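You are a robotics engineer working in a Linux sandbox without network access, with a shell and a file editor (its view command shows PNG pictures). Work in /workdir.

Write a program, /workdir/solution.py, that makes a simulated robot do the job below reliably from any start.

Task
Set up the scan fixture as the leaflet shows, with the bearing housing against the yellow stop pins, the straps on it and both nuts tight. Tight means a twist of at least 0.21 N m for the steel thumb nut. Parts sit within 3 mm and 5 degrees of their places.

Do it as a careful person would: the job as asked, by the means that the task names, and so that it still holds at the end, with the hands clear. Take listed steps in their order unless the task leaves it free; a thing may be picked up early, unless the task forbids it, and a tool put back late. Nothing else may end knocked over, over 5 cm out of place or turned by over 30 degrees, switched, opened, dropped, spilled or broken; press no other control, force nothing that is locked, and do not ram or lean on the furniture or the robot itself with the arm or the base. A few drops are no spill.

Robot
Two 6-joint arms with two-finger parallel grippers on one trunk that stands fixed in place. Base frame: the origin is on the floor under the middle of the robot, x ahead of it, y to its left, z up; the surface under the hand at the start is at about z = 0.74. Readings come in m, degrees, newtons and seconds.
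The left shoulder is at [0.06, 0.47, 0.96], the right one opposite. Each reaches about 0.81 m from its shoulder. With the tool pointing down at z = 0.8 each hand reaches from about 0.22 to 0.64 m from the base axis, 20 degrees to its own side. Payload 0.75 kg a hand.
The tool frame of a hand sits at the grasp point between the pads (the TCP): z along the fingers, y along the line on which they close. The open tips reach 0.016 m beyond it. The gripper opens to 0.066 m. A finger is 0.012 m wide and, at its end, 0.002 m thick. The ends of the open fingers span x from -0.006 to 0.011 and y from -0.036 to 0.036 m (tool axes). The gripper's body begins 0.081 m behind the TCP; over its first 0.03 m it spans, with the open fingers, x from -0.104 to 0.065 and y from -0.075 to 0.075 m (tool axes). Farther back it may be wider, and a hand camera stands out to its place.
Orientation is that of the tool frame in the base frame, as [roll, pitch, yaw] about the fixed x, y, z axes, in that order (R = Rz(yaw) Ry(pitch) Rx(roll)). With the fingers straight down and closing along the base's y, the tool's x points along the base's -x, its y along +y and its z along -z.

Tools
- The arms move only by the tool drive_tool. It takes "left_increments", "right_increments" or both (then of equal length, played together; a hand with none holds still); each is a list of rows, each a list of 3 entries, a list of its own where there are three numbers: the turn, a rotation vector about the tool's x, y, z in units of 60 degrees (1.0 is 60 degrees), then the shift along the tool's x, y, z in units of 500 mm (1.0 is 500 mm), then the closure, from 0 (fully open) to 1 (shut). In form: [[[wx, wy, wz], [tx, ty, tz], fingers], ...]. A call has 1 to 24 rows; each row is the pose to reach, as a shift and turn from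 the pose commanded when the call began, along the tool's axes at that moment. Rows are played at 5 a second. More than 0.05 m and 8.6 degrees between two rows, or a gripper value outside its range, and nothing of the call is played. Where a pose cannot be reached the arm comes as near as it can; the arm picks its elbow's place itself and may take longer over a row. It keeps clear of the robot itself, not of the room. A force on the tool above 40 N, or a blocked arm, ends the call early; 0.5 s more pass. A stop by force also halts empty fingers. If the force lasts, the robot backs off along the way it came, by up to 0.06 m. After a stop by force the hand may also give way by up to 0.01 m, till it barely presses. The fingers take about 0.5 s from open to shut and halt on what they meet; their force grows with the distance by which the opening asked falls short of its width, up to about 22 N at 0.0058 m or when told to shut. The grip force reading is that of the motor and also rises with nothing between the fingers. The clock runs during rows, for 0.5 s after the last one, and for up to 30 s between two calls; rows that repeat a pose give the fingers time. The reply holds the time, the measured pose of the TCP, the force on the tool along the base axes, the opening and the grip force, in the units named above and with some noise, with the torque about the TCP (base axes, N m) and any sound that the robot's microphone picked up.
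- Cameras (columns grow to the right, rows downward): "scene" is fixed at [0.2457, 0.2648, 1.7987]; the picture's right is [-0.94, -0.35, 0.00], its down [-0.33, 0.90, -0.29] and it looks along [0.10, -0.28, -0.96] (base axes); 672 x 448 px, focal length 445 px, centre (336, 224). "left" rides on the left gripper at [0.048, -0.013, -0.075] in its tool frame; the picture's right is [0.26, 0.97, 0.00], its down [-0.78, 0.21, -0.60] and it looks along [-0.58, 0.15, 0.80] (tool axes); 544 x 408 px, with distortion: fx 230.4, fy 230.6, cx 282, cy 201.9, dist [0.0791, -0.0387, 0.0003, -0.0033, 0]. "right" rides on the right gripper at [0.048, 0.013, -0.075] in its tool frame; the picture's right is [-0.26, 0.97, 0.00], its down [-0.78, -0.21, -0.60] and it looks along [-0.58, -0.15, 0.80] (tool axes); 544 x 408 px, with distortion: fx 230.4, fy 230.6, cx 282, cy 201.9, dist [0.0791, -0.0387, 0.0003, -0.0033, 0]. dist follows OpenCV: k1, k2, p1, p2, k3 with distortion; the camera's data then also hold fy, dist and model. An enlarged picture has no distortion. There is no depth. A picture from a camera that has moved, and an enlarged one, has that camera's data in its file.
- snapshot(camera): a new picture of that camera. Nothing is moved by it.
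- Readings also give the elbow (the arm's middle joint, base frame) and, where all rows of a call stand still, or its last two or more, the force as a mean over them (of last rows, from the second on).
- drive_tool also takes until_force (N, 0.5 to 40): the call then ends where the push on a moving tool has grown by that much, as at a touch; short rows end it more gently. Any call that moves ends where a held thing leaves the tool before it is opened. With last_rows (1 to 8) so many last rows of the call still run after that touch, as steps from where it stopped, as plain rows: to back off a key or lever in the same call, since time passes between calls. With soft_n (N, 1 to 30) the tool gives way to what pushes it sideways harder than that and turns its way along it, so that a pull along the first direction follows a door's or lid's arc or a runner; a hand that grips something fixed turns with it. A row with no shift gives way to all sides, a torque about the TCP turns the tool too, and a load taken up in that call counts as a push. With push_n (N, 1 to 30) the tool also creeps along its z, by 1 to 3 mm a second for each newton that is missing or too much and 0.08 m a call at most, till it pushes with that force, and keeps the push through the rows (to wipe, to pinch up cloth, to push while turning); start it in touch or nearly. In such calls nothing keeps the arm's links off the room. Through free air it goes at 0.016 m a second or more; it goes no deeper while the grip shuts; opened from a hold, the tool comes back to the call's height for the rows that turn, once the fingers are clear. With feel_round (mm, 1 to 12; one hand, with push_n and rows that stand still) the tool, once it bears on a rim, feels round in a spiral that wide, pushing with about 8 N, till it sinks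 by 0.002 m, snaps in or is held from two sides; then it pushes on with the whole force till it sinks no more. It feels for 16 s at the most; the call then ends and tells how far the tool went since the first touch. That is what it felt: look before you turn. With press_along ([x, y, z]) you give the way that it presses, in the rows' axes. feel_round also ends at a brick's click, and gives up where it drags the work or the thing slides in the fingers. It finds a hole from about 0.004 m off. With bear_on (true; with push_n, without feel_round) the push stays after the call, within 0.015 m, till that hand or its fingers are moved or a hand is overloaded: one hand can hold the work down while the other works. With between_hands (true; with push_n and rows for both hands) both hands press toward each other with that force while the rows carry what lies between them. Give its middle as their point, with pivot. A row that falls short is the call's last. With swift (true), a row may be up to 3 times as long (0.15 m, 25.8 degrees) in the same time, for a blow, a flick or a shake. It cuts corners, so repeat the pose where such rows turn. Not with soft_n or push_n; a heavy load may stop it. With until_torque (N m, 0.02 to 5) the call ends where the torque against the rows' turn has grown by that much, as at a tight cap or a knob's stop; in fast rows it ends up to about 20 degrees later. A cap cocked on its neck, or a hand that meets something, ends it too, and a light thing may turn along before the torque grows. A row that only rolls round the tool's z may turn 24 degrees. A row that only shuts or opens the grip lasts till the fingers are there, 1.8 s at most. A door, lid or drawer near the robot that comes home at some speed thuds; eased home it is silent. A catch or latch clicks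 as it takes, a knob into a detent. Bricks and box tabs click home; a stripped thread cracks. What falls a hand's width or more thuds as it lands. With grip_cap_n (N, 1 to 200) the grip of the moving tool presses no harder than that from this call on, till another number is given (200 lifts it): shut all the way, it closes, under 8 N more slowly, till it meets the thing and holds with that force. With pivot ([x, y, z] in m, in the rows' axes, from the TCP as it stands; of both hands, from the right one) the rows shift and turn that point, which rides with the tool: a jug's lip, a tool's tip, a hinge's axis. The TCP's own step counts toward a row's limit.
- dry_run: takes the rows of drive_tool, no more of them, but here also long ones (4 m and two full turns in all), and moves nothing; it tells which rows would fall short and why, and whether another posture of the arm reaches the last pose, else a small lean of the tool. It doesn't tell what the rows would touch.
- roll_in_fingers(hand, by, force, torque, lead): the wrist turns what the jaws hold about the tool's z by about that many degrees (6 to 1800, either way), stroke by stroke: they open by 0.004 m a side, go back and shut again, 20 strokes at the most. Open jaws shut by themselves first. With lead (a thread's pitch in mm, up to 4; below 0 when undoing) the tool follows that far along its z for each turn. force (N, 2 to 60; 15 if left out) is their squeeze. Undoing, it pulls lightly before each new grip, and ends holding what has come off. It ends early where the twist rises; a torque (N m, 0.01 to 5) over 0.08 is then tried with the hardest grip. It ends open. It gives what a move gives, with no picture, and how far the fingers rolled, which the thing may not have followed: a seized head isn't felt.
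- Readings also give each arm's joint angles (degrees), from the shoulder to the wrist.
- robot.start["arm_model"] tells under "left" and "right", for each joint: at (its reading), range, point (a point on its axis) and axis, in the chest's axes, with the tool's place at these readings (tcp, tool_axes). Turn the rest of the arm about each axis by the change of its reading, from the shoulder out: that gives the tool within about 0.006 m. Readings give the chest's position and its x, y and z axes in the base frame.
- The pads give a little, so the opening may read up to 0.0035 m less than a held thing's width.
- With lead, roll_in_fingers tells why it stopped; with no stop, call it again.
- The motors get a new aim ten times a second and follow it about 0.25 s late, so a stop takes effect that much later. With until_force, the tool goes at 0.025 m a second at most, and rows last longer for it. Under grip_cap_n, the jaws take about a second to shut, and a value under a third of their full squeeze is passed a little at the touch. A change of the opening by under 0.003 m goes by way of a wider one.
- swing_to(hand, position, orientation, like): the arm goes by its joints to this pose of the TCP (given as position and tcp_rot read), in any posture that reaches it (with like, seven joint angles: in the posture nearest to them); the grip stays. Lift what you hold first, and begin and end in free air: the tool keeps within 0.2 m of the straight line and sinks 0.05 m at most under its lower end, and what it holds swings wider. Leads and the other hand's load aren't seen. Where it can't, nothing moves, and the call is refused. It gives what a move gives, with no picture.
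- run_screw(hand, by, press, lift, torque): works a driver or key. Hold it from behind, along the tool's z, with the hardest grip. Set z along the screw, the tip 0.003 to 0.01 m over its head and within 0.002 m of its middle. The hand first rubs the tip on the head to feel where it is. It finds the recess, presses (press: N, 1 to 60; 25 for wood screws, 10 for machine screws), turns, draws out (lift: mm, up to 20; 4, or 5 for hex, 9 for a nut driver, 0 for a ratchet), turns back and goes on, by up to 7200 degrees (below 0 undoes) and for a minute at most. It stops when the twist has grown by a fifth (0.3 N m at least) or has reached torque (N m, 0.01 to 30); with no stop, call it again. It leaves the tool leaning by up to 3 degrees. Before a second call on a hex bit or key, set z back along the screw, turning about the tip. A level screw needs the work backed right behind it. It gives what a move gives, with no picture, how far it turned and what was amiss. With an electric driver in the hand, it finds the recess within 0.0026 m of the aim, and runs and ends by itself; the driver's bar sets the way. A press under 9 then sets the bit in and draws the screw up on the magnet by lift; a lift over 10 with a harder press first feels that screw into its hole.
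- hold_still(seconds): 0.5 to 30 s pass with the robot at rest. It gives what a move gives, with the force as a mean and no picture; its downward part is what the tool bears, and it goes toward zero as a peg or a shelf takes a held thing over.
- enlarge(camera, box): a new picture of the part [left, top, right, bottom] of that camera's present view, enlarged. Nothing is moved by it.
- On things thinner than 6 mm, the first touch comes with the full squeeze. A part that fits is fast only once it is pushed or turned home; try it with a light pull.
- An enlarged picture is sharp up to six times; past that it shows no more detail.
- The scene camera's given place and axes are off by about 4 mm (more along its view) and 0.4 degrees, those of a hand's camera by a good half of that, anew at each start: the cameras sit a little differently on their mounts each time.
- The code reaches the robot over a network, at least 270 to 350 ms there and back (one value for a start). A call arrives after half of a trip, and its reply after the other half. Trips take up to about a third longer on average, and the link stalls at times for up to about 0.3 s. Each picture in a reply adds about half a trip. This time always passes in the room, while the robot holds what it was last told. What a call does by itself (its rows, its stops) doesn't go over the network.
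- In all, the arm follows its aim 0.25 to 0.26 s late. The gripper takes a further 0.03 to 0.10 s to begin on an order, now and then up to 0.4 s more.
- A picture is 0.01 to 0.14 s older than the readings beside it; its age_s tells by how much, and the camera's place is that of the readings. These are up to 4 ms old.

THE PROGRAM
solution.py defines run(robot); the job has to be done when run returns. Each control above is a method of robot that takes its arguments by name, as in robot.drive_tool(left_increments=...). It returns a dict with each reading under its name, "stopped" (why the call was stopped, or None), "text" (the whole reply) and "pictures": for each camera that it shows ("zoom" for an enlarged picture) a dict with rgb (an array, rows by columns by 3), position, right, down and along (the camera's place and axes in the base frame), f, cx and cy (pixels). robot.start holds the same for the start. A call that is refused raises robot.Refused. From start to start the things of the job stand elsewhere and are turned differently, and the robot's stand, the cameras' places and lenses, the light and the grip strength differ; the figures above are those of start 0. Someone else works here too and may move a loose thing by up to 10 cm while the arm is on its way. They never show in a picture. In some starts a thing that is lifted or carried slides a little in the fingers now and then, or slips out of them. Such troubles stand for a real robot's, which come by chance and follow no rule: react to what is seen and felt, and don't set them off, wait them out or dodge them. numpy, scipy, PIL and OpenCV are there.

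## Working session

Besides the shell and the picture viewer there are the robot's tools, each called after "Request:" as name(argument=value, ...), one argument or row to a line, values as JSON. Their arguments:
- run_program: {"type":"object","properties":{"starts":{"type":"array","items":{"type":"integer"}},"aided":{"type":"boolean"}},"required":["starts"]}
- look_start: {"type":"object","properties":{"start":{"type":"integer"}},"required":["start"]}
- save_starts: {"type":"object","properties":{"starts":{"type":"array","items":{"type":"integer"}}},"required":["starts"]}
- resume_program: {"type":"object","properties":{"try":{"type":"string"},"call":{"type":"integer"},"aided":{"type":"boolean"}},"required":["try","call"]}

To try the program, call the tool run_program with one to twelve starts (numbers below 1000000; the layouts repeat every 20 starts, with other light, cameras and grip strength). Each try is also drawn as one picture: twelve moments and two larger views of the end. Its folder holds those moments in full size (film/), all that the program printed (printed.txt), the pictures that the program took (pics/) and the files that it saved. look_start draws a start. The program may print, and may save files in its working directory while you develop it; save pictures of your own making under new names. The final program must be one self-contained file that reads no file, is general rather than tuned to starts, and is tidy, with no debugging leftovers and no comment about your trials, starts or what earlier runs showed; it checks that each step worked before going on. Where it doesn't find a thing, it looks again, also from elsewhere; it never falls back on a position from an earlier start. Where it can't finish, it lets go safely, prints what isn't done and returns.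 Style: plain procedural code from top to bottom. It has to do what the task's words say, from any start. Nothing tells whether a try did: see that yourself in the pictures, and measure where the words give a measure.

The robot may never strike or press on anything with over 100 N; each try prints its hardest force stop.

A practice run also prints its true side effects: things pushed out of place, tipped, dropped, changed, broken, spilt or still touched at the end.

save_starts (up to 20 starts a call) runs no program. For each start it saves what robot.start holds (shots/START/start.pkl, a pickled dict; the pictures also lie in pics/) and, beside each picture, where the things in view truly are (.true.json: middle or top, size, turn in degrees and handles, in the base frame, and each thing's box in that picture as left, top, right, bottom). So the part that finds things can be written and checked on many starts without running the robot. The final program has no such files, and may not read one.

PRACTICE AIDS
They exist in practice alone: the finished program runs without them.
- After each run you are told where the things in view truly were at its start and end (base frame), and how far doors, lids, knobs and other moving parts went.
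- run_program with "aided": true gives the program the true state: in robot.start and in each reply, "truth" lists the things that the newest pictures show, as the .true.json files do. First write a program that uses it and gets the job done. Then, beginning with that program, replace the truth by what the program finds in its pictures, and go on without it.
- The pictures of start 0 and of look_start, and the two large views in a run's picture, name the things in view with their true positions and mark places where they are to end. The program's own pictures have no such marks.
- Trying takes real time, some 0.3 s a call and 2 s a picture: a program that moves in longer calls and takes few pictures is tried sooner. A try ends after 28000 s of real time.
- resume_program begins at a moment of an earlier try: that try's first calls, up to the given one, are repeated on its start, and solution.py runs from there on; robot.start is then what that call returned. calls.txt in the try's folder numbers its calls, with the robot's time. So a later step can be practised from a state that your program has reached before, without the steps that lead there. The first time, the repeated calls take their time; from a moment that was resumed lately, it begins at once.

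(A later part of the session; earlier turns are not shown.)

```bash
cd /workdir && cat dev/core.py dev/plate.py
```

```text
"""Sets up scan fixture 4 (bearing housing) as its leaflet shows.

All places are in the world frame: the base frame, shifted so that the middle of the hole plate lies at PLATE.
Each hand camera is calibrated against the plate, which gives the true pose of the hand from the joint readings.
"""
import cv2
import numpy as np
from scipy.optimize import least_squares
from scipy.spatial.transform import Rotation

# ---------------------------------------------------------------- the robot

SIDE = {'left': 1.0, 'right': -1.0}
OTHER = {'left': 'right', 'right': 'left'}
UPPER_ARM = np.array([0.05955, 0.0, 0.3])
FOREARM = 0.3
HAND = 0.1997
STRETCH = 0.603
FULL_OPENING = 0.066
UP = np.array([0.0, 0.0, 1.0])
SOFTNESS = np.radians([0.2, 0.145, 0.17, 0.5, 0.78, 0.8])

# Arm errors: joint zeros, base shift, base tilt, camera shift, camera turn, link lengths, give under gravity.
ERROR_PRIOR = np.r_[np.radians([1, 1, 1, 3, 3, 4]), [0.01] * 3, [0.002] * 2, [0.004] * 3, [0.004] * 3,
                    [0.002] * 2, np.radians([0.03, 0.1, 0.3, 0.3])]

S = {}


class Trouble(Exception):
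    """A step did not work."""


class Dropped(Trouble):
    """The part has left the fingers."""


def rot(vector):
    return cv2.Rodrigues(np.asarray(vector, float))[0]


def rotvec(matrix):
    return Rotation.from_matrix(matrix).as_rotvec()


def about_y(angle):
    c, s = np.cos(angle), np.sin(angle)
    return np.array([[c, 0, s], [0, 1, 0], [-s, 0, c]])


def about_z(angle):
    c, s = np.cos(angle), np.sin(angle)
    return np.array([[c, -s, 0], [s, c, 0], [0, 0, 1]])


def unit(vector):
    return vector / (np.linalg.norm(vector, axis=-1, keepdims=True) + 1e-12)


def wrap(angle, period=2 * np.pi):
    return (angle + period / 2) % period - period / 2


def shoulder(hand):
    return np.array([0.06, 0.47 * SIDE[hand], 0.96])


def bearing(hand, point):
    return np.arctan2(point[1] - shoulder(hand)[1], point[0] - shoulder(hand)[0])


def tool_axes(heading, lean):
    """Fingers down, then leaning towards the heading; the jaws close level and across it."""
    return about_z(heading) @ about_y(np.pi - lean)


def chain(hand, q, longer=(0.0, 0.0)):
    """Tool place, tool axes, and a point on and the direction of each joint axis."""
    m = -SIDE[hand]
    r1 = about_z(m * q[0])
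    r2 = r1 @ about_y(q[1])
    r3 = r2 @ about_y(q[2])
    r5 = r3 @ about_z(m * q[3]) @ about_y(q[4])
    r6 = r5 @ about_z(m * q[5])
    top = shoulder(hand)
    elbow = top + r2 @ UPPER_ARM + r2[:, 2] * longer[0]
    wrist = elbow + r3[:, 2] * (FOREARM + longer[1])
    points = np.array([top, top, elbow, wrist, wrist, wrist])
    axes = np.array([m * UP, r2[:, 1], r3[:, 1], m * r3[:, 2], r5[:, 1], m * r6[:, 2]])
    return wrist + r6[:, 2] * HAND, r6, points, axes


def nominal_joints(hand, place, axes):
    m = -SIDE[hand]
    w = place - axes[:, 2] * HAND - shoulder(hand)
    heading = np.arctan2(w[1], w[0])
    upper = np.linalg.norm(UPPER_ARM)
    crank = np.arctan2(UPPER_ARM[0], UPPER_ARM[2])
    bend = np.arccos(np.clip((w @ w - upper ** 2 - FOREARM ** 2) / (2 * upper * FOREARM), -1, 0.995))
    lift = np.arctan2(np.hypot(w[0], w[1]), w[2]) - np.arctan2(FOREARM * np.sin(bend), upper + FOREARM * np.cos(bend))
    wrist = (about_z(heading) @ about_y(lift + bend)).T @ axes
    return np.array([m * heading, lift - crank, bend + crank, m * np.arctan2(wrist[1, 2], wrist[0, 2]),
                     np.arccos(np.clip(wrist[2, 2], -1, 1)), m * np.arctan2(wrist[2, 1], -wrist[2, 0])])


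def gravity_torques(hand, q):
    place, axes, points, joint_axes = chain(hand, q)
    masses = np.array([0.8, 0.85, 0.85, S[hand]['load']])
    centres = np.array([(points[0] + points[2]) / 2, (points[2] + points[3]) / 2,
                        points[3] + axes @ [-0.015, 0, 0.085], place + axes[:, 2] * 0.008])
    carried = masses * (np.array([1, 2, 5, 5]) >= np.arange(6)[:, None])
    moment = carried @ centres - carried.sum(1)[:, None] * points
    return 9.81 * (moment[:, 0] * joint_axes[:, 1] - moment[:, 1] * joint_axes[:, 0])


def camera_pose(hand, q, errors=None, torques=None):
    """True pose of the hand camera at these joint readings."""
    e = S[hand]['errors'] if errors is None else errors
    torques = gravity_torques(hand, q) if torques is None else torques
    place, axes = chain(hand, q + e[:6] + np.r_[0, e[19:23], 0] * torques, e[17:19])[:2]
    tilt = rot([e[9], e[10], 0])
    mount = S[hand]['mount']
    place = place + axes @ (mount[0] + e[11:14]) - shoulder(hand)
    return shoulder(hand) + e[6:9] + tilt @ place, tilt @ axes @ rot(e[14:17]) @ mount[1]


def tool_pose(hand, q=None):
    """True pose of the tool at these joint readings, or as it stands."""
    place, axes = camera_pose(hand, S[hand]['q'] if q is None else q)
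    seen = S[hand]['seen_mount']
    axes = axes @ seen[1].T
    return place - axes @ seen[0], axes


def joints_for(hand, place, axes):
    """The joint readings at which the tool truly has this pose."""
    q = nominal_joints(hand, place, axes)
    for _ in range(4):
        is_place, is_axes = tool_pose(hand, q)
        read_place, read_axes = chain(hand, q)[:2]
        q = nominal_joints(hand, read_place + place - is_place, axes @ is_axes.T @ read_axes)
    return q


def take_readings(reply):
    """Joint angles, sharpened with the finer reading of the tool's pose."""
    S['reply'] = reply
    for hand in SIDE:
        q = np.radians(np.delete(reply[hand + '_joint angles'], 2))
        place, axes, points, joint_axes = chain(hand, q)
        read_axes = Rotation.from_euler('xyz', reply[hand + '_tcp_rot'], degrees=True).as_matrix()
        weight = np.repeat([10.0, 1.0], 3)
        jacobian = np.hstack([np.cross(joint_axes, place - points), joint_axes]).T * weight[:, None]
        miss = np.r_[reply[hand + '_position'] - place, rotvec(read_axes @ axes.T)] * weight
        S[hand]['q'] = q + np.linalg.solve(jacobian.T @ jacobian + np.eye(6), jacobian.T @ miss)
        S[hand]['opening'] = reply[hand + '_opening']


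# ---------------------------------------------------------------- moving

def droop(hand, q):
    """How far each joint hangs from its aim, and how much more it trails because of friction."""
    g = gravity_torques(hand, q)
    hang = np.radians([0, 0.1, -0.09, 0, -0.1, 0]) + SOFTNESS * g
    drag = np.radians([0.27, 0, 0, 0.08, 0.02, 0.25] + np.array([0, 0.098, 0.1, 0.3, 0.3, 0]) * np.abs(g))
    return hang + S[hand]['bias'], drag


def send(hand, aims, closure=None, **options):
    """Plays joint aims as rows, in as many calls as they need. Returns why it was stopped, if it was."""
    arm = S[hand]
    if closure is not None:
        arm['closure'] = float(np.clip(closure, 0, 1))
    poses = [chain(hand, arm['aim'])[:2]]
    joints = [arm['aim']]
    for aim in aims:
        last, new = joints[-1], chain(hand, aim)
        parts = int(max(np.linalg.norm(new[0] - poses[-1][0]) / 0.045,
                        np.linalg.norm(rotvec(new[1] @ poses[-1][1].T)) / np.radians(8))) + 1
        joints += [last + (aim - last) * k / parts for k in range(1, parts + 1)]
        poses += [chain(hand, q)[:2] for q in joints[-parts:]]
    for first in range(0, len(poses) - 1, 24):
        place, axes = poses[first]
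        rows = [[(np.degrees(rotvec(axes.T @ r)) / 60).tolist(), (axes.T @ (p - place) / 0.5).tolist(), arm['closure']]
                for p, r in poses[first + 1:first + 25]]
        reply = S['robot'].drive_tool(**{hand + '_increments': rows}, **options)
        take_readings(reply)
        arm['aim'] = joints[first + len(rows)]
        trace_call(hand)
        if reply['stopped']:
            trace('stopped', hand, reply['stopped'])
            arm['aim'], arm['synced'] = arm['q'], False
        if arm['held'] and (arm['opening'] < 0.006 or 'left the tool' in (reply['stopped'] or '')):
            raise Dropped('the %s slipped out of the fingers' % arm['held']['kind'])
        if reply['stopped']:
            return reply['stopped']
    return None


def follow(hand, path, closure=None, rest=1, learn=0.0, force=None, **options):
    """Leads the joints along a path of readings, aiming past their droop and friction.

    It ends with the friction slack, or pressing with the given force."""
    aims, last, push = [], S[hand]['q'], np.zeros(6)
    for q in path:
        hang, drag = droop(hand, q)
        push = np.clip(push + (q - last) / np.radians(0.12), -1, 1)
        aims.append(q - hang + push * drag)
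        last = q
    if force is None:
        aims += [aims[-1]] * rest + [q - hang + 0.4 * push * drag]
    else:
        place, _, points, axes = chain(hand, q)
        aims += [aims[-1] + SOFTNESS * (np.cross(axes, place - points) @ force) * share for share in (0.3, 0.6, 1, 1)]
    stopped = send(hand, aims, closure, **options)
    if learn and not stopped:
        S[hand]['bias'] = np.clip(S[hand]['bias'] + learn * (S[hand]['q'] - q), -0.02, 0.02)
    return stopped


def heading_of(axes):
    return np.arctan2(-axes[0, 1], axes[1, 1])


def stretch(hand, pose):
    """How far the wrist is from the shoulder."""
    return np.linalg.norm(pose[0] - pose[1][:, 2] * HAND - shoulder(hand))


def within_reach(hand, pose):
    """The pose, drawn towards the shoulder as far as the arm needs it."""
    wrist = pose[0] - pose[1][:, 2] * HAND - shoulder(hand)
    excess = np.hypot(*wrist[:2]) - np.sqrt(STRETCH ** 2 - wrist[2] ** 2)
    return pose[0] - unit(wrist * [1, 1, 0]) * max(excess, 0), pose[1]


def raised(pose, height):
    return pose[0] + UP * height, pose[1]


def line(hand, start, end, step=0.03):
    """Joint readings along the straight way between two true poses."""
    headings = [bearing(hand, place) + wrap(heading_of(axes) - bearing(hand, place)) for place, axes in (start, end)]
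    first, last = about_z(-headings[0]) @ start[1], about_z(-headings[1]) @ end[1]
    tilt, swing = rotvec(first.T @ last), headings[1] - headings[0]
    count = int(max(np.linalg.norm(end[0] - start[0]) / step, np.linalg.norm([*tilt, swing]) / np.radians(7))) + 1
    poses = [(start[0] + (end[0] - start[0]) * share, about_z(headings[0] + swing * share) @ first @ rot(tilt * share))
             for share in np.arange(1, count + 1) / count]
    return [joints_for(hand, *within_reach(hand, pose)) for pose in poses]


def way(hand, *legs):
    """Joint readings along straight legs from where the tool is; each leg is a pose and a step length."""
    path, last = [], tool_pose(hand)
    for pose, step in legs:
        path += line(hand, last, pose, step)
        last = pose
    return path


def move(hand, pose, step=0.02, **options):
    return follow(hand, way(hand, (pose, step)), **options)


def synchronise(hand):
    """Makes the arm's aim known again; the hand must be in free air."""
    arm = S[hand]
    if arm['synced']:
        return
    aim = arm['q'] - droop(hand, arm['q'])[0]
    place, axes = chain(hand, aim)[:2]
    take_readings(S['robot'].swing_to(hand=hand, position=place.tolist(),
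                                      orientation=Rotation.from_matrix(axes).as_euler('xyz', degrees=True).tolist()))
    arm['aim'], arm['synced'] = aim, True


def set_opening(hand, width, **options):
    send(hand, [S[hand]['aim']] * 2, 1 - width / FULL_OPENING, **options)


def begin(robot):
    S.clear()
    S.update(robot=robot, things=[], blocks=[])
    for hand in SIDE:
        S[hand] = dict(errors=np.zeros(len(ERROR_PRIOR)), bias=np.zeros(6), closure=0.0, synced=False, views=[],
                       load=0.0, held=None, home=False)
    take_readings(robot.start)
    for hand, arm in ((hand, S[hand]) for hand in SIDE):
        place, axes = chain(hand, arm['q'])[:2]
        camera = given_pose(robot.start['pictures'][hand])
        arm['mount'] = arm['seen_mount'] = (axes.T @ (camera[0] - place), axes.T @ camera[1])
        arm['aim'] = arm['q'] - droop(hand, arm['q'])[0]


# ---------------------------------------------------------------- pictures

def given_pose(picture):
    u, _, v = np.linalg.svd(np.stack([picture['right'], picture['down'], picture['along']], 1))
    return np.array(picture['position'], float), u @ v


def project(picture, points, pose=None):
    place, axes = picture['pose'] if pose is None else pose
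    local = (points - place) @ axes
    depth = np.maximum(local[..., 2], 1e-3)
    x, y = local[..., 0] / depth, local[..., 1] / depth
    if picture.get('dist') is not None:
        k1, k2, p1, p2, k3 = picture['dist']
        r2 = np.minimum(x * x + y * y, 2.6)
        grow = 1 + r2 * (k1 + r2 * (k2 + r2 * k3))
        x, y = (x * grow + 2 * p1 * x * y + p2 * (r2 + 2 * x * x), y * grow + 2 * p2 * x * y + p1 * (r2 + 2 * y * y))
    return np.stack([picture['cx'] - 0.5 + picture['f'] * x,
                     picture['cy'] - 0.5 + picture.get('fy', picture['f']) * y], -1)


def sample(image, pixels, outside=np.nan):
    """Values of a float image at an array of pixels."""
    grid = np.clip(pixels.reshape(-1, pixels.shape[-2], 2), -9, 9000).astype(np.float32)
    values = cv2.remap(image, grid[..., 0], grid[..., 1], cv2.INTER_LINEAR,
                       borderMode=cv2.BORDER_CONSTANT, borderValue=(outside,) * 4)
    return values.reshape(pixels.shape[:-1] + image.shape[2:])


def level_grid(centre, half, step):
    """Points of a level plane round a centre."""
    x, y = np.meshgrid(np.arange(-half[0], half[0], step), np.arange(-half[1], half[1], step), indexing='ij')
    return centre + np.stack([x, y, 0 * x], -1)


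def photograph(camera, box=None):
    robot = S['robot']
    reply = robot.snapshot(camera=camera) if box is None else robot.enlarge(camera=camera, box=box)
    picture = dict(reply['pictures'][camera if box is None else 'zoom'], camera=camera)
    picture['pose'] = given_pose(picture)
    if camera in SIDE:
        arm = S[camera]
        axes = picture['pose'][1] @ arm['mount'][1].T
        picture['q'] = nominal_joints(camera, picture['pose'][0] - axes @ arm['mount'][0], axes)
        picture['pose'] = camera_pose(camera, picture['q'])
        picture['opening'] = arm['opening']
        if arm['held']:
            arm['held']['pose'] = held_pose(camera)
    trace_picture(picture)
    return prepared(picture)


def close_up(hand, points, margin):
    """An enlarged picture round these points."""
    pose = camera_pose(hand, S[hand]['q'])
    lens = S['robot'].start['pictures'][hand]
    pixels = project(lens, points[:, None] + np.vstack([np.eye(3), -np.eye(3)]) * margin, pose).reshape(-1, 2)
    size = np.array(lens['rgb'].shape[1::-1], float)
    half = size / 2 * np.clip((np.ptp(pixels, axis=0) / size).max(), 1 / 6, 0.8)
    middle = np.clip((pixels.min(0) + pixels.max(0)) / 2, half, size - half)
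    return photograph(hand, [*(middle - half).tolist(), *(middle + half).tolist()])


def prepared(picture):
    picture['image'] = cv2.GaussianBlur(picture['rgb'].astype(np.float32), (0, 0), 0.7)
    picture['bright'] = np.percentile(picture['image'].mean(2), 90)
    picture['edges'] = np.sqrt(picture['image'] + 4)
    picture['fingers'] = mask_fingers(picture) if picture['camera'] in SIDE else np.zeros(picture['rgb'].shape[:2], bool)
    if picture['camera'] not in SIDE or not S[picture['camera']]['held']:
        picture['edges'][picture['fingers']] = np.nan
    return picture


# ---------------------------------------------------------------- the plate

TABLE = 0.74
RACK = 0.761
PLATE = np.array([0.56, 0.0, 0.756])
PITCH = 0.04
RINGS = {(-2, 3): 'white', (2, 3): 'white', (-2, -3): 'white', (2, -3): 'white', (2, 1): 'yellow', (2, -1): 'yellow',
         (1, 2): 'yellow', (1, 0): 'red', (-1, 1): 'red', (-1, -1): 'red'}
GRID = [(row, column) for row in range(-2, 3) for column in range(-3, 4)]
HOLES = PLATE + PITCH * np.c_[GRID, np.zeros(len(GRID))]
HOLE_MARKS = np.array([RINGS.get(cell, 'plain') for cell in GRID])
HOLE_RADIUS, RING_INNER, RING_OUTER = 0.0043, 0.0096, 0.0129


def circle(count):
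    angles = np.linspace(0, 2 * np.pi, count, endpoint=False)
    return np.stack([np.cos(angles), np.sin(angles), 0 * angles], 1)


def disc(half, radius):
    y, x = np.mgrid[-half:half + 1, -half:half + 1]
    return np.clip(radius + 0.5 - np.hypot(x, y), 0, 1).astype(np.float32)


def shifted(pose, change):
    return pose[0] + change[:3], rot(change[3:6]) @ pose[1]


def plate_marks(picture):
    """Rings and holes that the picture shows, as places in the plate's plane and their kinds."""
    grid = level_grid(PLATE, (0.17, 0.21), 0.001)
    top = sample(picture['image'], project(picture, grid), 0)
    light = np.log(top.max(2) + 12)
    band = disc(16, 12.3) - disc(16, 10.2) > 0.5
    places, kinds = [], []
    for template, least in ((disc(16, 13) - disc(16, 9.5) - 0.6 * disc(16, 4.3), 0.55), (-disc(9, 4.3), 0.7)):
        size = len(template)
        match = cv2.matchTemplate(light, template, cv2.TM_CCOEFF_NORMED)
        for i, j in np.argwhere((match > least) & (match >= cv2.dilate(match, np.ones((15, 15))))):
            place = grid[i + size // 2, j + size // 2]
            if light[i:i + size, j:j + size].std() < 0.05 or any(np.linalg.norm(place - p) < 0.012 for p in places):
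                continue
            kind = 'plain'
            if size == len(band):
                red, green, blue = np.median(top[i:i + size, j:j + size][band], 0) + 1
                kind = 'white' if blue > 0.7 * red else 'yellow' if green > 0.55 * red else 'red'
            places.append(place)
            kinds.append(kind)
    return np.array(places), np.array(kinds)


def match_plate(picture):
    """A rough camera pose from the plate's marks, for a camera that may be off by several degrees."""
    places, kinds = plate_marks(picture)
    if len(places) < 5:
        return None
    eye = picture['pose'][0]
    rays = unit(places - eye)
    unlike = np.where((kinds[:, None] == HOLE_MARKS) | (kinds[:, None] == 'plain'), 0, 1)
    weight = np.where(kinds == 'plain', 1, 2.5)

    def landing(change):
        way, start = rays @ rot(change[3:]).T, eye + change[:3]
        return start + way * ((PLATE[2] - start[2]) / np.minimum(way[:, 2], -0.02))[:, None]

    def gaps(change):
        return np.linalg.norm(landing(change)[:, None] - HOLES, axis=2) + unlike

    def merit(change, width):
        return weight @ np.exp(-(gaps(change).min(1) / width) ** 2)

    tries = []
    for i, j in np.argwhere((kinds[:, None] == HOLE_MARKS) & (kinds[:, None] != 'plain')):
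        towards = unit(HOLES[j] - eye)
        swing = np.cross(rays[i], towards)
        if np.linalg.norm(swing) > 0.25:
            continue
        change = max((np.r_[0, 0, 0, rotvec(rot(towards * roll) @ rot(swing))]
                      for roll in np.radians(np.arange(-10.5, 11, 1.5))), key=lambda c: merit(c, 0.008))
        for limit in (0.012, 0.008, 0.004):
            gap = gaps(change)
            near, partner = gap.min(1) < limit, HOLES[gap.argmin(1)]
            change = least_squares(
                lambda c: np.r_[(landing(c) - partner)[near, :2].ravel() / 0.001, c[:3] / 0.01, c[3:] / 0.08],
                change, loss='soft_l1', max_nfev=8).x
        tries.append((merit(change, 0.003), change))
    best = max(tries, key=lambda t: t[0], default=(0, None))
    return shifted(picture['pose'], best[1]) if best[0] > 8 else None


def fit_plate(picture, pose):
    """Fits the camera pose to the edges of the rings and holes. Returns the pose and its root information."""
    around = circle(24)
    rims = [(hole, kind) for hole, mark in zip(HOLES, HOLE_MARKS) for kind in range(1 if mark == 'plain' else 3)]
    kind = np.repeat([k for _, k in rims], len(around))
    outward = np.tile(around, (len(rims), 1))
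    centres = np.repeat([hole for hole, _ in rims], len(around), 0)
    radius = np.array([HOLE_RADIUS, RING_INNER, RING_OUTER])
    sign = np.array([1, 1, -1])[kind]
    light = np.where(picture['fingers'], np.nan, picture['image'].max(2))
    open_to_view = ~np.any([blocked(centres + outward * (radius[kind][:, None] + margin), pose[0], S['things'])
                            for margin in (-0.0015, 0.0015)], 0)
    steps = np.linspace(-1, 1, 17)
    change = np.zeros(9)

    def rim_pixels(c, push=0.0):
        return project(picture, centres + outward * (radius + c[6:])[kind][:, None] + push, shifted(pose, c))

    for reach in (0.002, 0.0012, 0.001):
        pixels = rim_pixels(change)
        normal = unit(rim_pixels(change, np.cross(UP, outward) * 1e-4) - pixels)[:, ::-1] * [1, -1]
        span = (normal * (rim_pixels(change, outward * reach) - pixels)).sum(1)
        across = normal * (np.sign(span) * np.maximum(np.abs(span), 1.5))[:, None]
        profile = sample(light, pixels[:, None] + across[:, None] * steps[:, None])
        slope = np.nan_to_num((profile[:, 2:] - profile[:, :-2]) * sign[:, None])
        contrast = np.nan_to_num(sign * (profile[:, -2:].mean(1) - profile[:, :2].mean(1)) / (profile.mean(1) + 10))
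        good = (slope.argmax(1) % 14 > 0) & (contrast > 0.2) & open_to_view
        if good.sum() < 60:
            return None
        peak = np.maximum(slope - 0.5 * slope.max(1, keepdims=True), 0) + 1e-9
        edges = pixels + across * (peak @ steps[1:-1] / peak.sum(1))[:, None]
        fit = least_squares(
            lambda c: np.r_[((rim_pixels(c) - edges) * normal).sum(1)[good], c[:3] / 0.02, c[3:6] / 0.05, c[6:] / 0.002],
            change, loss='cauchy', f_scale=0.3, x_scale=np.repeat([0.001, 0.01, 0.001], 3), max_nfev=12)
        change = fit.x
    if (np.abs(fit.fun) < 0.5).sum() < max(80, 0.5 * good.sum()):
        return None
    spread = np.linalg.inv(fit.jac.T @ fit.jac)[:6, :6] * 0.5 ** 2 + np.diag(np.repeat([0.0002, 0.0005], 3) ** 2)
    return shifted(pose, change), np.linalg.cholesky(np.linalg.inv(spread)).T


def pose_gap(first, second):
    return np.r_[first[0] - second[0], cv2.Rodrigues(first[1] @ second[1].T)[0].ravel()]


def learn_from_plate(picture, rough=False):
    """Adds a hand picture of the plate to the arm's calibration, and gives the picture its measured pose."""
    hand, arm = picture['camera'], S[picture['camera']]
    start = match_plate(picture) if rough else picture['pose']
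    fit = fit_plate(picture, start) if start else None
    if fit is None:
        return False
    if not rough: trace('plate', hand, pose_gap(fit[0], picture['pose']) * np.repeat([1000, 57.3], 3))
    view = (picture['q'], gravity_torques(hand, picture['q'])) + fit
    arm['views'] = arm['views'][:6] + arm['views'][6:][-5:] + [view]

    def misses(errors):
        gaps = [weight @ pose_gap(camera_pose(hand, q, errors, torques), pose) for q, torques, pose, weight in arm['views']]
        return np.concatenate(gaps + [gaps[-1], errors / ERROR_PRIOR])

    arm['errors'] = least_squares(misses, arm['errors'], x_scale=ERROR_PRIOR, max_nfev=6).x
    picture['pose'] = fit[0]
    return True
```

```bash
cd /workdir && cat dev/shapes.py dev/find.py dev/plan.py
```

```text
# ---------------------------------------------------------------- the shapes of the parts

def shape(outer, bore=(), marks=(), box=None):
    """A turned body from (radius, height) pairs in mm, over the face on which it sits, with a block (two corners)."""
    outer, bore, marks = (np.reshape(pairs, (-1, 2)) / 1000 for pairs in (outer, bore, marks))
    return dict(outer=outer, bore=bore, marks=marks, box=None if box is None else np.array(box) / 1000,
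                radius=outer[:, 0].max(), foot=outer[0, 1], top=outer[-1, 1])


SHAPES = {
    'post': shape([(3, -11), (4, -10), (4, 0), (8, 0), (8, 22.7), (12, 22.7), (12, 36.8), (11, 37.9)],
                  marks=[(4, 37.9), (9, 37.9)]),
    'pin': shape([(3, -11), (4, -10), (4, 0), (7.6, 0), (7.6, 49.7), (5.7, 51.7)]),
    'standoff': shape([(3, -11), (4, -10), (4, 0), (8.95, 0), (8.95, 25.7)], [(4.25, 14), (4.25, 24.8), (5.3, 25.7)]),
    'sleeve': shape([(10.95, 0), (10.95, 43.8)], [(4.5, 0), (4.5, 43), (5.6, 43.8)]),
    'strap': shape([(12, 0), (12, 9.5)], [(4.55, 0), (4.55, 8.7), (5.6, 9.5)], box=[(8, -8.8, 0), (49.7, 8.8, 8.5)]),
    'housing': shape([(21.5, 5.3), (21.5, 41)], [(16, 0), (16, 41)], box=[(-72, -72, 0), (72, 72, 5.3)]),
    'nut': shape([(8, 0), (8, 6.5), (13.4, 6.5), (13.4, 17.2)], [(4.7, 0), (4.7, 17.2)]),
    'button': shape([(3, -9), (4, -8), (4, 0), (8, 0), (8, 8.7), (5, 11.8)]),
    'stud': shape([(4, 0), (4, 68), (3, 69)]),
}

# A finger in mm, as (x from, x to, thickness, z) in the tool frame, and the blocks of the gripper's body.
FINGER = np.array([(-1.5, 8.5, 2.5, 16), (-6.5, 21, 13, -25), (-11, 31, 26, -52), (-8, 28, 40, -62), (-8, 28, 42, -81)])
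BODY = np.array([[(-30, -75, -111), (35, 75, -81)], [(35, -28, -111), (65, 28, -78)], [(-104, -30, -160), (-30, 30, -90)]])


def block(low, high, step):
    """Points that fill a block."""
    spans = [np.linspace(a, b, int(np.ceil(abs(b - a) / step)) + 1) for a, b in zip(low, high)]
    return np.stack(np.meshgrid(*spans), -1).reshape(-1, 3)


def finger_points(opening, margin=0.0):
    """Points of the finger on the tool's +y side, slice by slice from its tip."""
    slices = []
    for z in np.r_[16:-25:-4, -25:-82:-7]:
        low, high, thick = (np.interp(-z, -FINGER[:, 3], FINGER[:, k]) for k in range(3))
        slices.append(block((low - margin, -margin, z + margin), (high + margin, thick + margin, z + margin), 6 - z / 10))
    return [points / 1000 + [0, opening / 2, 0] for points in slices]


def inside(form, points, skin=0.0002):
    """Which points, given in the shape's own frame, lie within it."""
    radius, height = np.hypot(points[..., 0], points[..., 1]), points[..., 2]
    within = radius < np.interp(height, *form['outer'].T[::-1], left=0, right=0) - skin
    if form['box'] is not None:
        within |= ((points > form['box'][0] + skin) & (points < form['box'][1] - skin)).all(-1)
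    if len(form['bore']):
        within &= radius > np.interp(height, *form['bore'].T[::-1], left=0) + skin
    return within


def outline(form, eye):
    """Points on the edges and contours of a shape for an eye in its own frame, and the edges' directions there."""
    points, ways = [], []

    def stroke(start, end):
        count = int(np.clip(np.linalg.norm(end - start) / 0.0015, 1, 30))
        points.append(start + (end - start) * ((np.arange(count) + 0.5) / count)[:, None])
        ways.append(np.tile(unit(end - start), (count, 1)))

    for radius, height in np.vstack([form['outer'], form['bore'][1:], form['marks']]):
        around = circle(int(np.clip(radius * 4000, 12, 60)))
        points.append(around * radius + UP * height)
        ways.append(np.cross(UP, around))
    for (low_radius, low), (high_radius, high) in zip(form['outer'], form['outer'][1:]):
        reach = low_radius + (high_radius - low_radius) * (eye[2] - low) / max(high - low, 1e-6)
        if high - low > 0.002 and abs(reach) < np.hypot(*eye[:2]):
            for sign in (-1, 1):
                out = about_z(np.arctan2(eye[1], eye[0]) + sign * np.arccos(reach / np.hypot(*eye[:2])))[:, 0]
                stroke(out * low_radius + UP * low, out * high_radius + UP * high)
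    if form['box'] is not None:
        for corner in np.ndindex(2, 2, 2):
            for step in np.eye(3, dtype=int)[np.array(corner) == 0]:
                stroke(form['box'][corner, range(3)], form['box'][corner + step, range(3)])
    return np.vstack(points), np.vstack(ways)


def sight_lines(points, eye):
    return points[:, None] + unit(eye - points)[:, None] * np.r_[0.0006, 0.001:0.09:0.0012][:, None]


def behind_fingers(picture, points, gap):
    """Which points of a held part the fingers hide."""
    offset, axes = S[picture['camera']]['seen_mount']
    local = offset + (points - picture['pose'][0]) @ picture['pose'][1] @ axes.T
    x, y, z = np.moveaxis(sight_lines(local, offset) * 1000, -1, 0)
    low, high, thick = (np.interp(-z, -FINGER[:, 3], FINGER[:, k]) for k in range(3))
    outward = np.abs(y) - gap * 500
    return ((-60 < z) & (z < 17.5) & (low - 1 < x) & (x < high + 1) & (-0.7 < outward) & (outward < thick + 1)).any(1)


def blocked(points, eye, things):
    """Which points are hidden from the eye by these things."""
    rays = sight_lines(points, eye)
    hidden = np.zeros(len(points), bool)
    for thing in things:
        form, (place, axes) = SHAPES[thing['kind']], thing['pose']
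        size = form['top'] + (form['radius'] if form['box'] is None else 0.1)
        near = np.linalg.norm(np.cross(place - points, unit(eye - points)), axis=1) < size
        hidden[near] |= inside(form, (rays[near] - place) @ axes).any(1)
    return hidden


def mask_fingers(picture):
    mask = np.zeros(picture['rgb'].shape[:2], np.uint8)
    slices = finger_points(picture['opening'], 1.2)
    for side in (-1, 1):
        for pair in zip(slices, slices[1:]):
            pixels = project(picture, np.vstack(pair) * [1, side, 1], S[picture['camera']]['seen_mount'])
            cv2.fillConvexPoly(mask, cv2.convexHull(np.clip(pixels, -9000, 9000).astype(np.int32)), 1)
    return mask > 0


# ---------------------------------------------------------------- finding parts

EDGE_CONTRAST = 0.35


def seen_edges(picture, part, floor, others):
    """The part's edge points that the picture can show, their normals in it, and their number with nothing in the way."""
    place, axes = part['pose']
    eye = picture['pose'][0]
    points, ways = outline(SHAPES[part['kind']], (eye - place) @ axes)
    points, ways = place + points @ axes.T, ways @ axes.T
    facing = (points[:, 2] > floor - 0.0003) & ~blocked(points, eye, [part])
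    if picture['camera'] in SIDE and S[picture['camera']]['held']:
        facing &= ~behind_fingers(picture, points, 2 * SHAPES[part['kind']]['radius'])
    keep = facing & ~blocked(points, eye, others)
    along = project(picture, points[keep] + ways[keep] * 1e-4) - project(picture, points[keep])
    return points[keep], unit(along)[:, ::-1] * [1, -1], facing.sum()


def edge_steps(picture, pixels, normals, width):
    """How much the colour changes across each of these places."""
    change = sample(picture['edges'], pixels + normals * width) - sample(picture['edges'], pixels - normals * width)
    return np.linalg.norm(change, axis=-1)


def nearest_edges(picture, pixels, normals, reach):
    """How far along its normal each place is from an edge of the picture, whether it has one and whether it is seen."""
    steps = np.linspace(-reach, reach, 17)
    slope = edge_steps(picture, pixels[:, None] + normals[:, None] * steps[:, None], normals[:, None], 1.0)
    seen, slope = np.isfinite(slope).all(1), np.nan_to_num(slope)
    peaks = (slope[:, 1:-1] >= np.maximum(slope[:, :-2], slope[:, 2:])) * slope[:, 1:-1]
    best = (peaks * np.exp(-(steps[1:-1] / reach) ** 2)).argmax(1)
    before, at, after = (slope[np.arange(len(best)), best + k] for k in range(3))
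    offset = steps[best + 1] + reach / 8 * np.clip(0.5 * (before - after) / (before - 2 * at + after - 1e-9), -1, 1)
    return offset, seen & (peaks.max(1) > EDGE_CONTRAST), seen


def locate(picture, part, spread, floor, frame=np.eye(3), pivot=None, instead=None):
    """Fits the part to the picture, within a spread of shifts and turns along the frame's axes.

    Returns the part with its new pose and the share of its edges that were found ('match')."""
    spread, (place, axes) = np.array(spread, float), part['pose']
    pivot = place if pivot is None else pivot
    others = [thing for thing in S['things'] if thing is not part and thing is not instead]
    scale = picture['f'] / np.linalg.norm(place - picture['pose'][0])
    draws = np.random.default_rng(0)

    def moved(changes, points):
        turns = Rotation.from_rotvec(changes[:, 3:] @ frame.T).as_matrix()
        return pivot + (changes[:, :3] @ frame.T)[:, None] + (points - pivot) @ turns.transpose(0, 2, 1)

    def edges_at(change):
        turn = rot(frame @ change[3:])
        found = dict(part, pose=(moved(change[None], place[None])[0, 0], turn @ axes))
        points, normals, found['count'] = seen_edges(picture, found, floor, others)
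        return found, place + (points - found['pose'][0]) @ turn, normals

    change = np.zeros(6)
    for share, width in ((1, 0.0013), (0.35, 0.0008), (0.12, 0.0005)):
        found, points, normals = edges_at(change)
        if len(points) < 20:
            return dict(part, match=0.0)
        changes = change + draws.uniform(-1, 1, (800, 6)) * spread * share
        steps = edge_steps(picture, project(picture, moved(changes, points)), normals, max(width * scale, 1.0))
        merit = np.nan_to_num(steps / (steps + 1.5), nan=0.2).mean(1) - 0.01 * ((changes / spread) ** 2).sum(1)
        change = changes[merit.argmax()]
    for reach in (0.001, 0.0007, 0.0005, 0.0005):
        found, points, normals = edges_at(change)
        if len(points) < 20:
            return dict(part, match=0.0)
        pixels = project(picture, moved(np.vstack([change, change + np.diag(spread) * 1e-3]), points))
        offset, good, seen = nearest_edges(picture, pixels[0], normals, max(reach * scale, 2.0))
        slopes = ((pixels[1:] - pixels[0]) * normals).sum(2).T * 1e3
        noise, step = max(0.0002 * scale, 0.5), np.zeros(6)
        for _ in range(4):
            weight = good / (1 + ((offset - slopes @ step) / noise) ** 2) / (3 * noise) ** 2
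            step = np.linalg.solve(slopes.T @ (slopes * weight[:, None]) + 4 * np.eye(6),
                                   slopes.T @ (offset * weight) - 4 * change / spread)
        change = change + step * spread
    hits = good & (np.abs(offset - slopes @ step) < 1.5 * noise)
    return dict(edges_at(change)[0], match=hits.sum() / max(seen.sum(), 0.6 * found['count']))


def colours(picture, part, inner, outer):
    """The colours of a ring on the part's top face."""
    place, axes = part['pose']
    ring = circle(16) * np.linspace(inner, outer, 3)[:, None, None] + UP * SHAPES[part['kind']]['top']
    values = sample(picture['image'], project(picture, place + ring.reshape(-1, 3) @ axes.T))
    return np.median(np.nan_to_num(values), 0) + 3


def looks_right(picture, part):
    kind = part['kind']
    inner, outer = {'post': (0.0052, 0.008), 'pin': (0, 0.006), 'button': (0, 0.004), 'standoff': (0.006, 0.008),
                    'housing': (0.018, 0.02)}.get(kind, (0.0065, 0.01))
    red, green, blue = face = colours(picture, part, inner, outer)
    middle = colours(picture, part, 0, 0.0025)
    if kind == 'standoff':
        return red > 1.4 * green and middle.max() < 0.8 * red
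    if kind == 'pin':
        return blue < 0.6 * green and green > 0.65 * red
    if kind == 'strap':
        return green > 1.2 * red
    grey = face.min() > 0.65 * face.max()
    if kind == 'post':
        return middle.mean() > 1.3 * face.mean()
    if kind == 'sleeve':
        return grey and face.mean() < 0.55 * picture['bright'] and middle.mean() < face.mean()
    return grey and face.mean() > 0.3 * picture['bright']


def round_tops(picture, kind, floor, middle):
    """Places near the middle where the picture shows circles like those on top of such a part."""
    form = SHAPES[kind]
    radii = [form['radius'], *form['marks'][:, 0], *form['bore'][:1, 0]] + [0.005] * (kind == 'button')
    step = 0.0008
    grid = level_grid(np.r_[middle[:2], floor + form['top']], (0.22, 0.22), step)
    top = sample(picture['edges'], project(picture, grid))
    along, across = (np.nan_to_num(cv2.Sobel(top, -1, dx, 1 - dx, scale=0.25)) for dx in (0, 1))
    power = (along ** 2 + across ** 2).sum(2)
    twice = ((along ** 2 - across ** 2).sum(2) / (power + 0.7), (2 * along * across).sum(2) / (power + 0.7))
    half = int(form['radius'] / step) + 3
    x, y = np.mgrid[-half:half + 1, -half:half + 1]
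    band = sum(np.exp(-(np.hypot(x, y) - radius / step) ** 2) / radius for radius in radii)
    score = sum(cv2.filter2D(field, -1, band / band.sum() * wave(2 * np.arctan2(y, x)))
                for field, wave in zip(twice, (np.cos, np.sin)))
    peaks = np.argwhere((score > 0.22) & (score >= cv2.dilate(score, np.ones((13, 13)))))
    return [np.r_[grid[i, j, :2], floor] for i, j in sorted(peaks, key=lambda p: -score[tuple(p)])[:25]]


def best_yaw(picture, kind, place):
    def merit(angle):
        points, normals, _ = seen_edges(picture, dict(kind=kind, pose=(place, about_z(angle))), place[2], [])
        steps = edge_steps(picture, project(picture, points), normals, 2.5)
        return np.nan_to_num(steps / (steps + 1.5), nan=0.2).mean()

    return max(np.radians(np.arange(0, 90, 2) if kind == 'housing' else np.arange(0, 360, 5)), key=merit)


def standing(picture, part, reach, instead=None):
    """The part, fitted upright within reach of its supposed place, if the picture shows it there."""
    turn = 1e-6 if SHAPES[part['kind']]['box'] is None else 0.12
    found = locate(picture, part, [reach, reach, 0.0005, 1e-6, 1e-6, turn], part['pose'][0][2], instead=instead)
    return found if found['match'] > 0.5 and looks_right(picture, found) else None


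def loose(kind):
    return [thing for thing in S['things'] if thing['kind'] == kind and thing['state'] == 'loose']


def forget(part):
    S['things'] = [thing for thing in S['things'] if thing is not part]


def missing(kind):
    return STOCK[kind] - sum(thing['kind'] == kind for thing in S['things'])


def take_stock(picture, kind, middle):
    """Notes the parts of this kind that stand in a rack or on the table in the picture."""
    floor = RACK if SHAPES[kind]['foot'] < 0 else TABLE
    for place in round_tops(picture, kind, floor, middle):
        part = dict(kind=kind, pose=(place, np.eye(3)), state='loose', seen=S['reply']['t'])
        known = [thing for thing in S['things'] if np.linalg.norm((thing['pose'][0] - place)[:2]) < 0.015]
        same = next((thing for thing in known if thing['kind'] == kind and thing['state'] == 'loose'), None)
        if (known and not same) or place[0] > 0.8 or block_gaps(place[None] + UP * 0.002).min() < 0.001:
            continue
        if not looks_right(picture, part):
            continue
        if SHAPES[kind]['box'] is not None:
            part['pose'] = (place, about_z(best_yaw(picture, kind, place)))
        found = standing(picture, part, 0.002, same)
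        if found and same:
            same.update(found)
        elif found and (missing(kind) > 0 or found['match'] > 0.6):
            trace('found', kind, found['pose'][0] * 1000, round(found['match'], 2))
            S['things'].append(found)
            if missing(kind) < 0:
                forget(min(loose(kind), key=lambda thing: (thing['seen'], thing['match'])))


# ---------------------------------------------------------------- planning grips

STOCK = {'post': 4, 'pin': 3, 'standoff': 3, 'sleeve': 2, 'strap': 2, 'housing': 1, 'nut': 2, 'button': 3}

# Where a part is gripped: the height on the part, and the place on the pads (tool x and z) that its axis crosses.
GRIPS = {'post': (0.030, 0.002, 0.008), 'pin': (0.032, 0.002, 0.005), 'standoff': (0.015, 0.002, 0.007),
         'sleeve': (0.030, 0.002, 0.005), 'strap': (0.005, 0.003, 0.012), 'housing': (0.031, 0.002, 0.007),
         'nut': (0.012, 0.0, 0.009), 'button': (0.005, 0.003, 0.012)}
BODY_POINTS = np.vstack([block(low, high, 12) for low, high in BODY]) / 1000
WANTED_ROOM = 0.012
REGRIP_COST = 2.0
CLEAR_HEIGHT = 0.85


def box_gap(points, low, high):
    beyond = np.maximum(low - points, points - high)
    return np.linalg.norm(np.maximum(beyond, 0), axis=-1) + np.minimum(beyond.max(-1), 0)


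def block_gaps(points):
    """Distances of points from the plate and the racks."""
    return np.array([box_gap((points - place) @ axes, -half, half) for place, axes, half in S['blocks']])


def thing_gaps(points, thing):
    form, (place, axes) = SHAPES[thing['kind']], thing['pose']
    local = (points - place) @ axes
    flat = np.stack([np.hypot(local[:, 0], local[:, 1]), local[:, 2]], 1)
    gaps = box_gap(flat, np.array([-1, 0]), np.array([form['radius'], form['top']]))
    return gaps if form['box'] is None else np.minimum(gaps, box_gap(local, *form['box']))


def gripper_points(opening):
    finger = np.vstack(finger_points(opening))
    return np.vstack([finger, finger * [1, -1, 1], BODY_POINTS])


def opening_for(kind):
    return min(2 * SHAPES[kind]['radius'] + (0.03 if kind == 'housing' else 0.016), FULL_OPENING)


def grip_pose(kind, place, heading, lean):
    """The tool pose that grips an upright part at this place, with the fingertips clear of what it stands on."""
    height, x, z = GRIPS[kind]
    axes = tool_axes(heading, lean)
    height = max(height, (0.009 - x) * np.sin(lean) + (0.016 - z) * np.cos(lean) + 0.001)
    return place + UP * height - axes @ [x, 0, z], axes


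def rise_for(kind, place):
    """How far a part must be lifted to come free."""
    if any(np.linalg.norm((place - stud)[:2]) < 0.01 for stud in STUDS):
        return STUDS[0][2] + SHAPES['stud']['top'] - place[2]
    return -SHAPES[kind]['foot']


def grip_cost(hand, part, place, heading, lean, points, bound):
    """What speaks against gripping the part at this place in this way; infinite if it can't be done within the bound."""
    pose = grip_pose(part['kind'], place, heading, lean)
    reach = max(stretch(hand, raised(pose, height)) for height in (0, rise_for(part['kind'], place) + 0.01))
    off = wrap(heading - bearing(hand, place))
    cost = 60 * max(reach - 0.585, 0) + 1.5 * lean ** 2 + 0.1 * off ** 2 + (lean * off) ** 2
    if reach > STRETCH or abs(off) > np.radians(150) or cost > bound:
        return np.inf
    q = nominal_joints(hand, *pose)
    if not 0.4 < q[4] < 2.0 or abs(q[5]) > 2.8:
        return np.inf
    points = pose[0] + points @ pose[1].T
    cost += 100 * (points[:, 0] - 0.725 - 0.2 * (points[:, 2] - TABLE))[np.abs(points[:, 1]) < 0.35].max(initial=0)
    room = points[-len(BODY_POINTS):, 2].min() - RACK
    points = points[points[:, 2] < CLEAR_HEIGHT]
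    for thing in S['things']:
        if thing is not part and 0.01 < np.linalg.norm((thing['pose'][0] - place)[:2]) < 0.22:
            beside = thing['kind'] == 'housing' and place[2] > thing['pose'][0][2] + 0.003
            room = thing_gaps(points + UP * WANTED_ROOM * beside, thing).min(initial=room)
    if place[2] < PLATE[2] - 0.003:
        room = block_gaps(points).min(initial=room)
    return cost + 3 * max(1 - room / WANTED_ROOM, 0) ** 2 if room > 0.001 else np.inf


def plan_grip(hand, part, start, end, final, bound=np.inf):
    """The best way for one hand to take a part from one upright pose to another: cost, lean and both headings."""
    kind = part['kind']
    points = gripper_points(opening_for(kind))
    fan = np.radians(sorted(range(-90, 91, 10), key=abs))

    def cheapest(place, lean, limit):
        found = (np.inf, 0)
        for heading in bearing(hand, place) + fan:
            found = min(found, (grip_cost(hand, part, place, heading, lean, points, min(limit, found[0])), heading))
        return found

    best = (np.inf, 0, 0, 0)
    for lean in np.radians([0, 1.5, 3] if kind == 'nut' and final else np.arange(0, 46, 3)):
        limit = min(best[0], bound) - 1.5 * lean ** 2
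        if SHAPES[kind]['box'] is None:
            put = cheapest(end[0], lean, limit)
            take = cheapest(start[0], lean, limit) if put[0] < limit else put
            best = min(best, (take[0] + put[0], lean, take[1], put[1]))
            continue
        choices = [(heading, 0) for heading in bearing(hand, start[0]) + fan]
        if kind == 'strap':
            askew = np.radians([0, 10, -10, 20, -20] + [30, -30, 40, -40] * (not final))
            choices = [(yaw_of(start) + flip + angle, 4 * angle ** 2) for angle in askew for flip in (0, np.pi)]
        for heading, cost in choices:
            onward = heading + yaw_of(end) - yaw_of(start)
            for place, facing in ((end[0], onward), (start[0], heading)):
                if np.isfinite(cost):
                    cost += grip_cost(hand, part, place, facing, lean, points, min(best[0], bound) - cost)
            best = min(best, (cost, lean, heading, onward))
    return best


def yaw_of(pose):
    return np.arctan2(pose[1][1, 0], pose[1][0, 0])


def resting_places(part):
    """Free places that both hands reach, where a part can stand between two grips."""
    form = SHAPES[part['kind']]
    if form['foot'] < 0:
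        places = HOLES[(HOLES[:, 0] < 0.5) & ((HOLE_MARKS == 'plain') | (part['kind'] == 'post'))]
    else:
        places = [np.array([x, y, TABLE]) for x, y in ((0.38, 0), (0.34, -0.03), (0.39, -0.06), (0.33, -0.1), (0.3, 0.01))]
    yaws = np.radians([0, 45, 90, 135, 180, -45, -90, -135] if part['kind'] == 'strap' else [0])
    for pose in ((place, about_z(yaw)) for place in places for yaw in yaws):
        body = pose[0] + outline(form, UP)[0] @ pose[1].T
        gaps = [thing_gaps(body, thing).min() for thing in S['things'] if thing is not part]
        gaps += [] if form['foot'] < 0 else [block_gaps(body).min()]
        if min(gaps) > 0.008 and np.linalg.norm(pose[0] - part['pose'][0]) > 0.01:
            yield pose


def plan_route(parts, seat):
    """The next leg on the best way of one of these parts to the seat: the part, the hand, its grip and where it ends."""
    best = (np.inf, None, None, None, None)
    for part in parts:
        end = seat
        if part['kind'] == 'housing':
            end = upright(seat[0], np.round(yaw_of(part['pose']) / (np.pi / 2)) * np.pi / 2)
        for hand in SIDE:
            grip = plan_grip(hand, part, part['pose'], end, True, best[0])
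            best = min(best, (grip[0], part, hand, grip, end), key=lambda route: route[0])
    if best[0] > REGRIP_COST:
        for rest in resting_places(parts[0]):
            onward = plan_grip(nearest_hand(seat), parts[0], rest, seat, True, best[0] - REGRIP_COST)[0] + REGRIP_COST
            for part in (part for part in parts if onward < best[0] - 0.1):
                hand = nearest_hand(part['pose'])
                grip = plan_grip(hand, part, part['pose'], rest, False, best[0] - onward)
                best = min(best, (grip[0] + onward, part, hand, grip, rest), key=lambda route: route[0])
    return best[1:] if np.isfinite(best[0]) else None


def nearest_hand(pose):
    return 'left' if pose[0][1] >= 0 else 'right'


def hole(row, column):
    return HOLES[GRID.index((row, column))]


STUDS = [PLATE + [-0.04, 0.1, 0], PLATE + [-0.04, -0.1, 0]]


def upright(place, yaw=0.0):
    return np.array(place, float), about_z(yaw)


def seats():
    """The leaflet's steps in their order, as a kind of part and the pose in which it is to sit."""
    red = [hole(1, 0), hole(-1, -1), hole(-1, 1)]
    steps = [('standoff', upright(place)) for place in red]
    steps += [('button', upright(place + UP * SHAPES['standoff']['top'])) for place in red]
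    steps += [('pin', upright(hole(*cell))) for cell in ((2, 1), (1, 2), (2, -1))]
    steps += [('sleeve', upright(stud)) for stud in STUDS]
    steps += [('housing', upright(PLATE + [0.0004, 0.0004, SHAPES['standoff']['top'] + SHAPES['button']['top']]))]
    steps += [('strap', upright(stud + UP * SHAPES['sleeve']['top'], -np.sign(stud[1]) * np.pi / 2)) for stud in STUDS]
    steps += [('nut', upright(stud + UP * (SHAPES['sleeve']['top'] + SHAPES['strap']['top']))) for stud in STUDS]
    return steps + [('post', upright(hole(*cell))) for cell in ((2, 3), (-2, 3), (2, -3), (-2, -3))]


def note_fixed_things():
    S['things'] += [dict(kind='stud', pose=upright(stud), state='fixed') for stud in STUDS]
    S['blocks'].append((PLATE - UP * 0.01, np.eye(3), np.array([0.105, 0.145, 0.01])))


def note_rack(kinds):
    places = np.array([part['pose'][0][:2] for kind in kinds for part in loose(kind)], np.float32)
    middle, size, angle = cv2.minAreaRect(places)
    S['blocks'].append((np.r_[middle, RACK - 0.015], about_z(np.radians(angle)), np.r_[np.add(size, 0.054) / 2, 0.015]))
```

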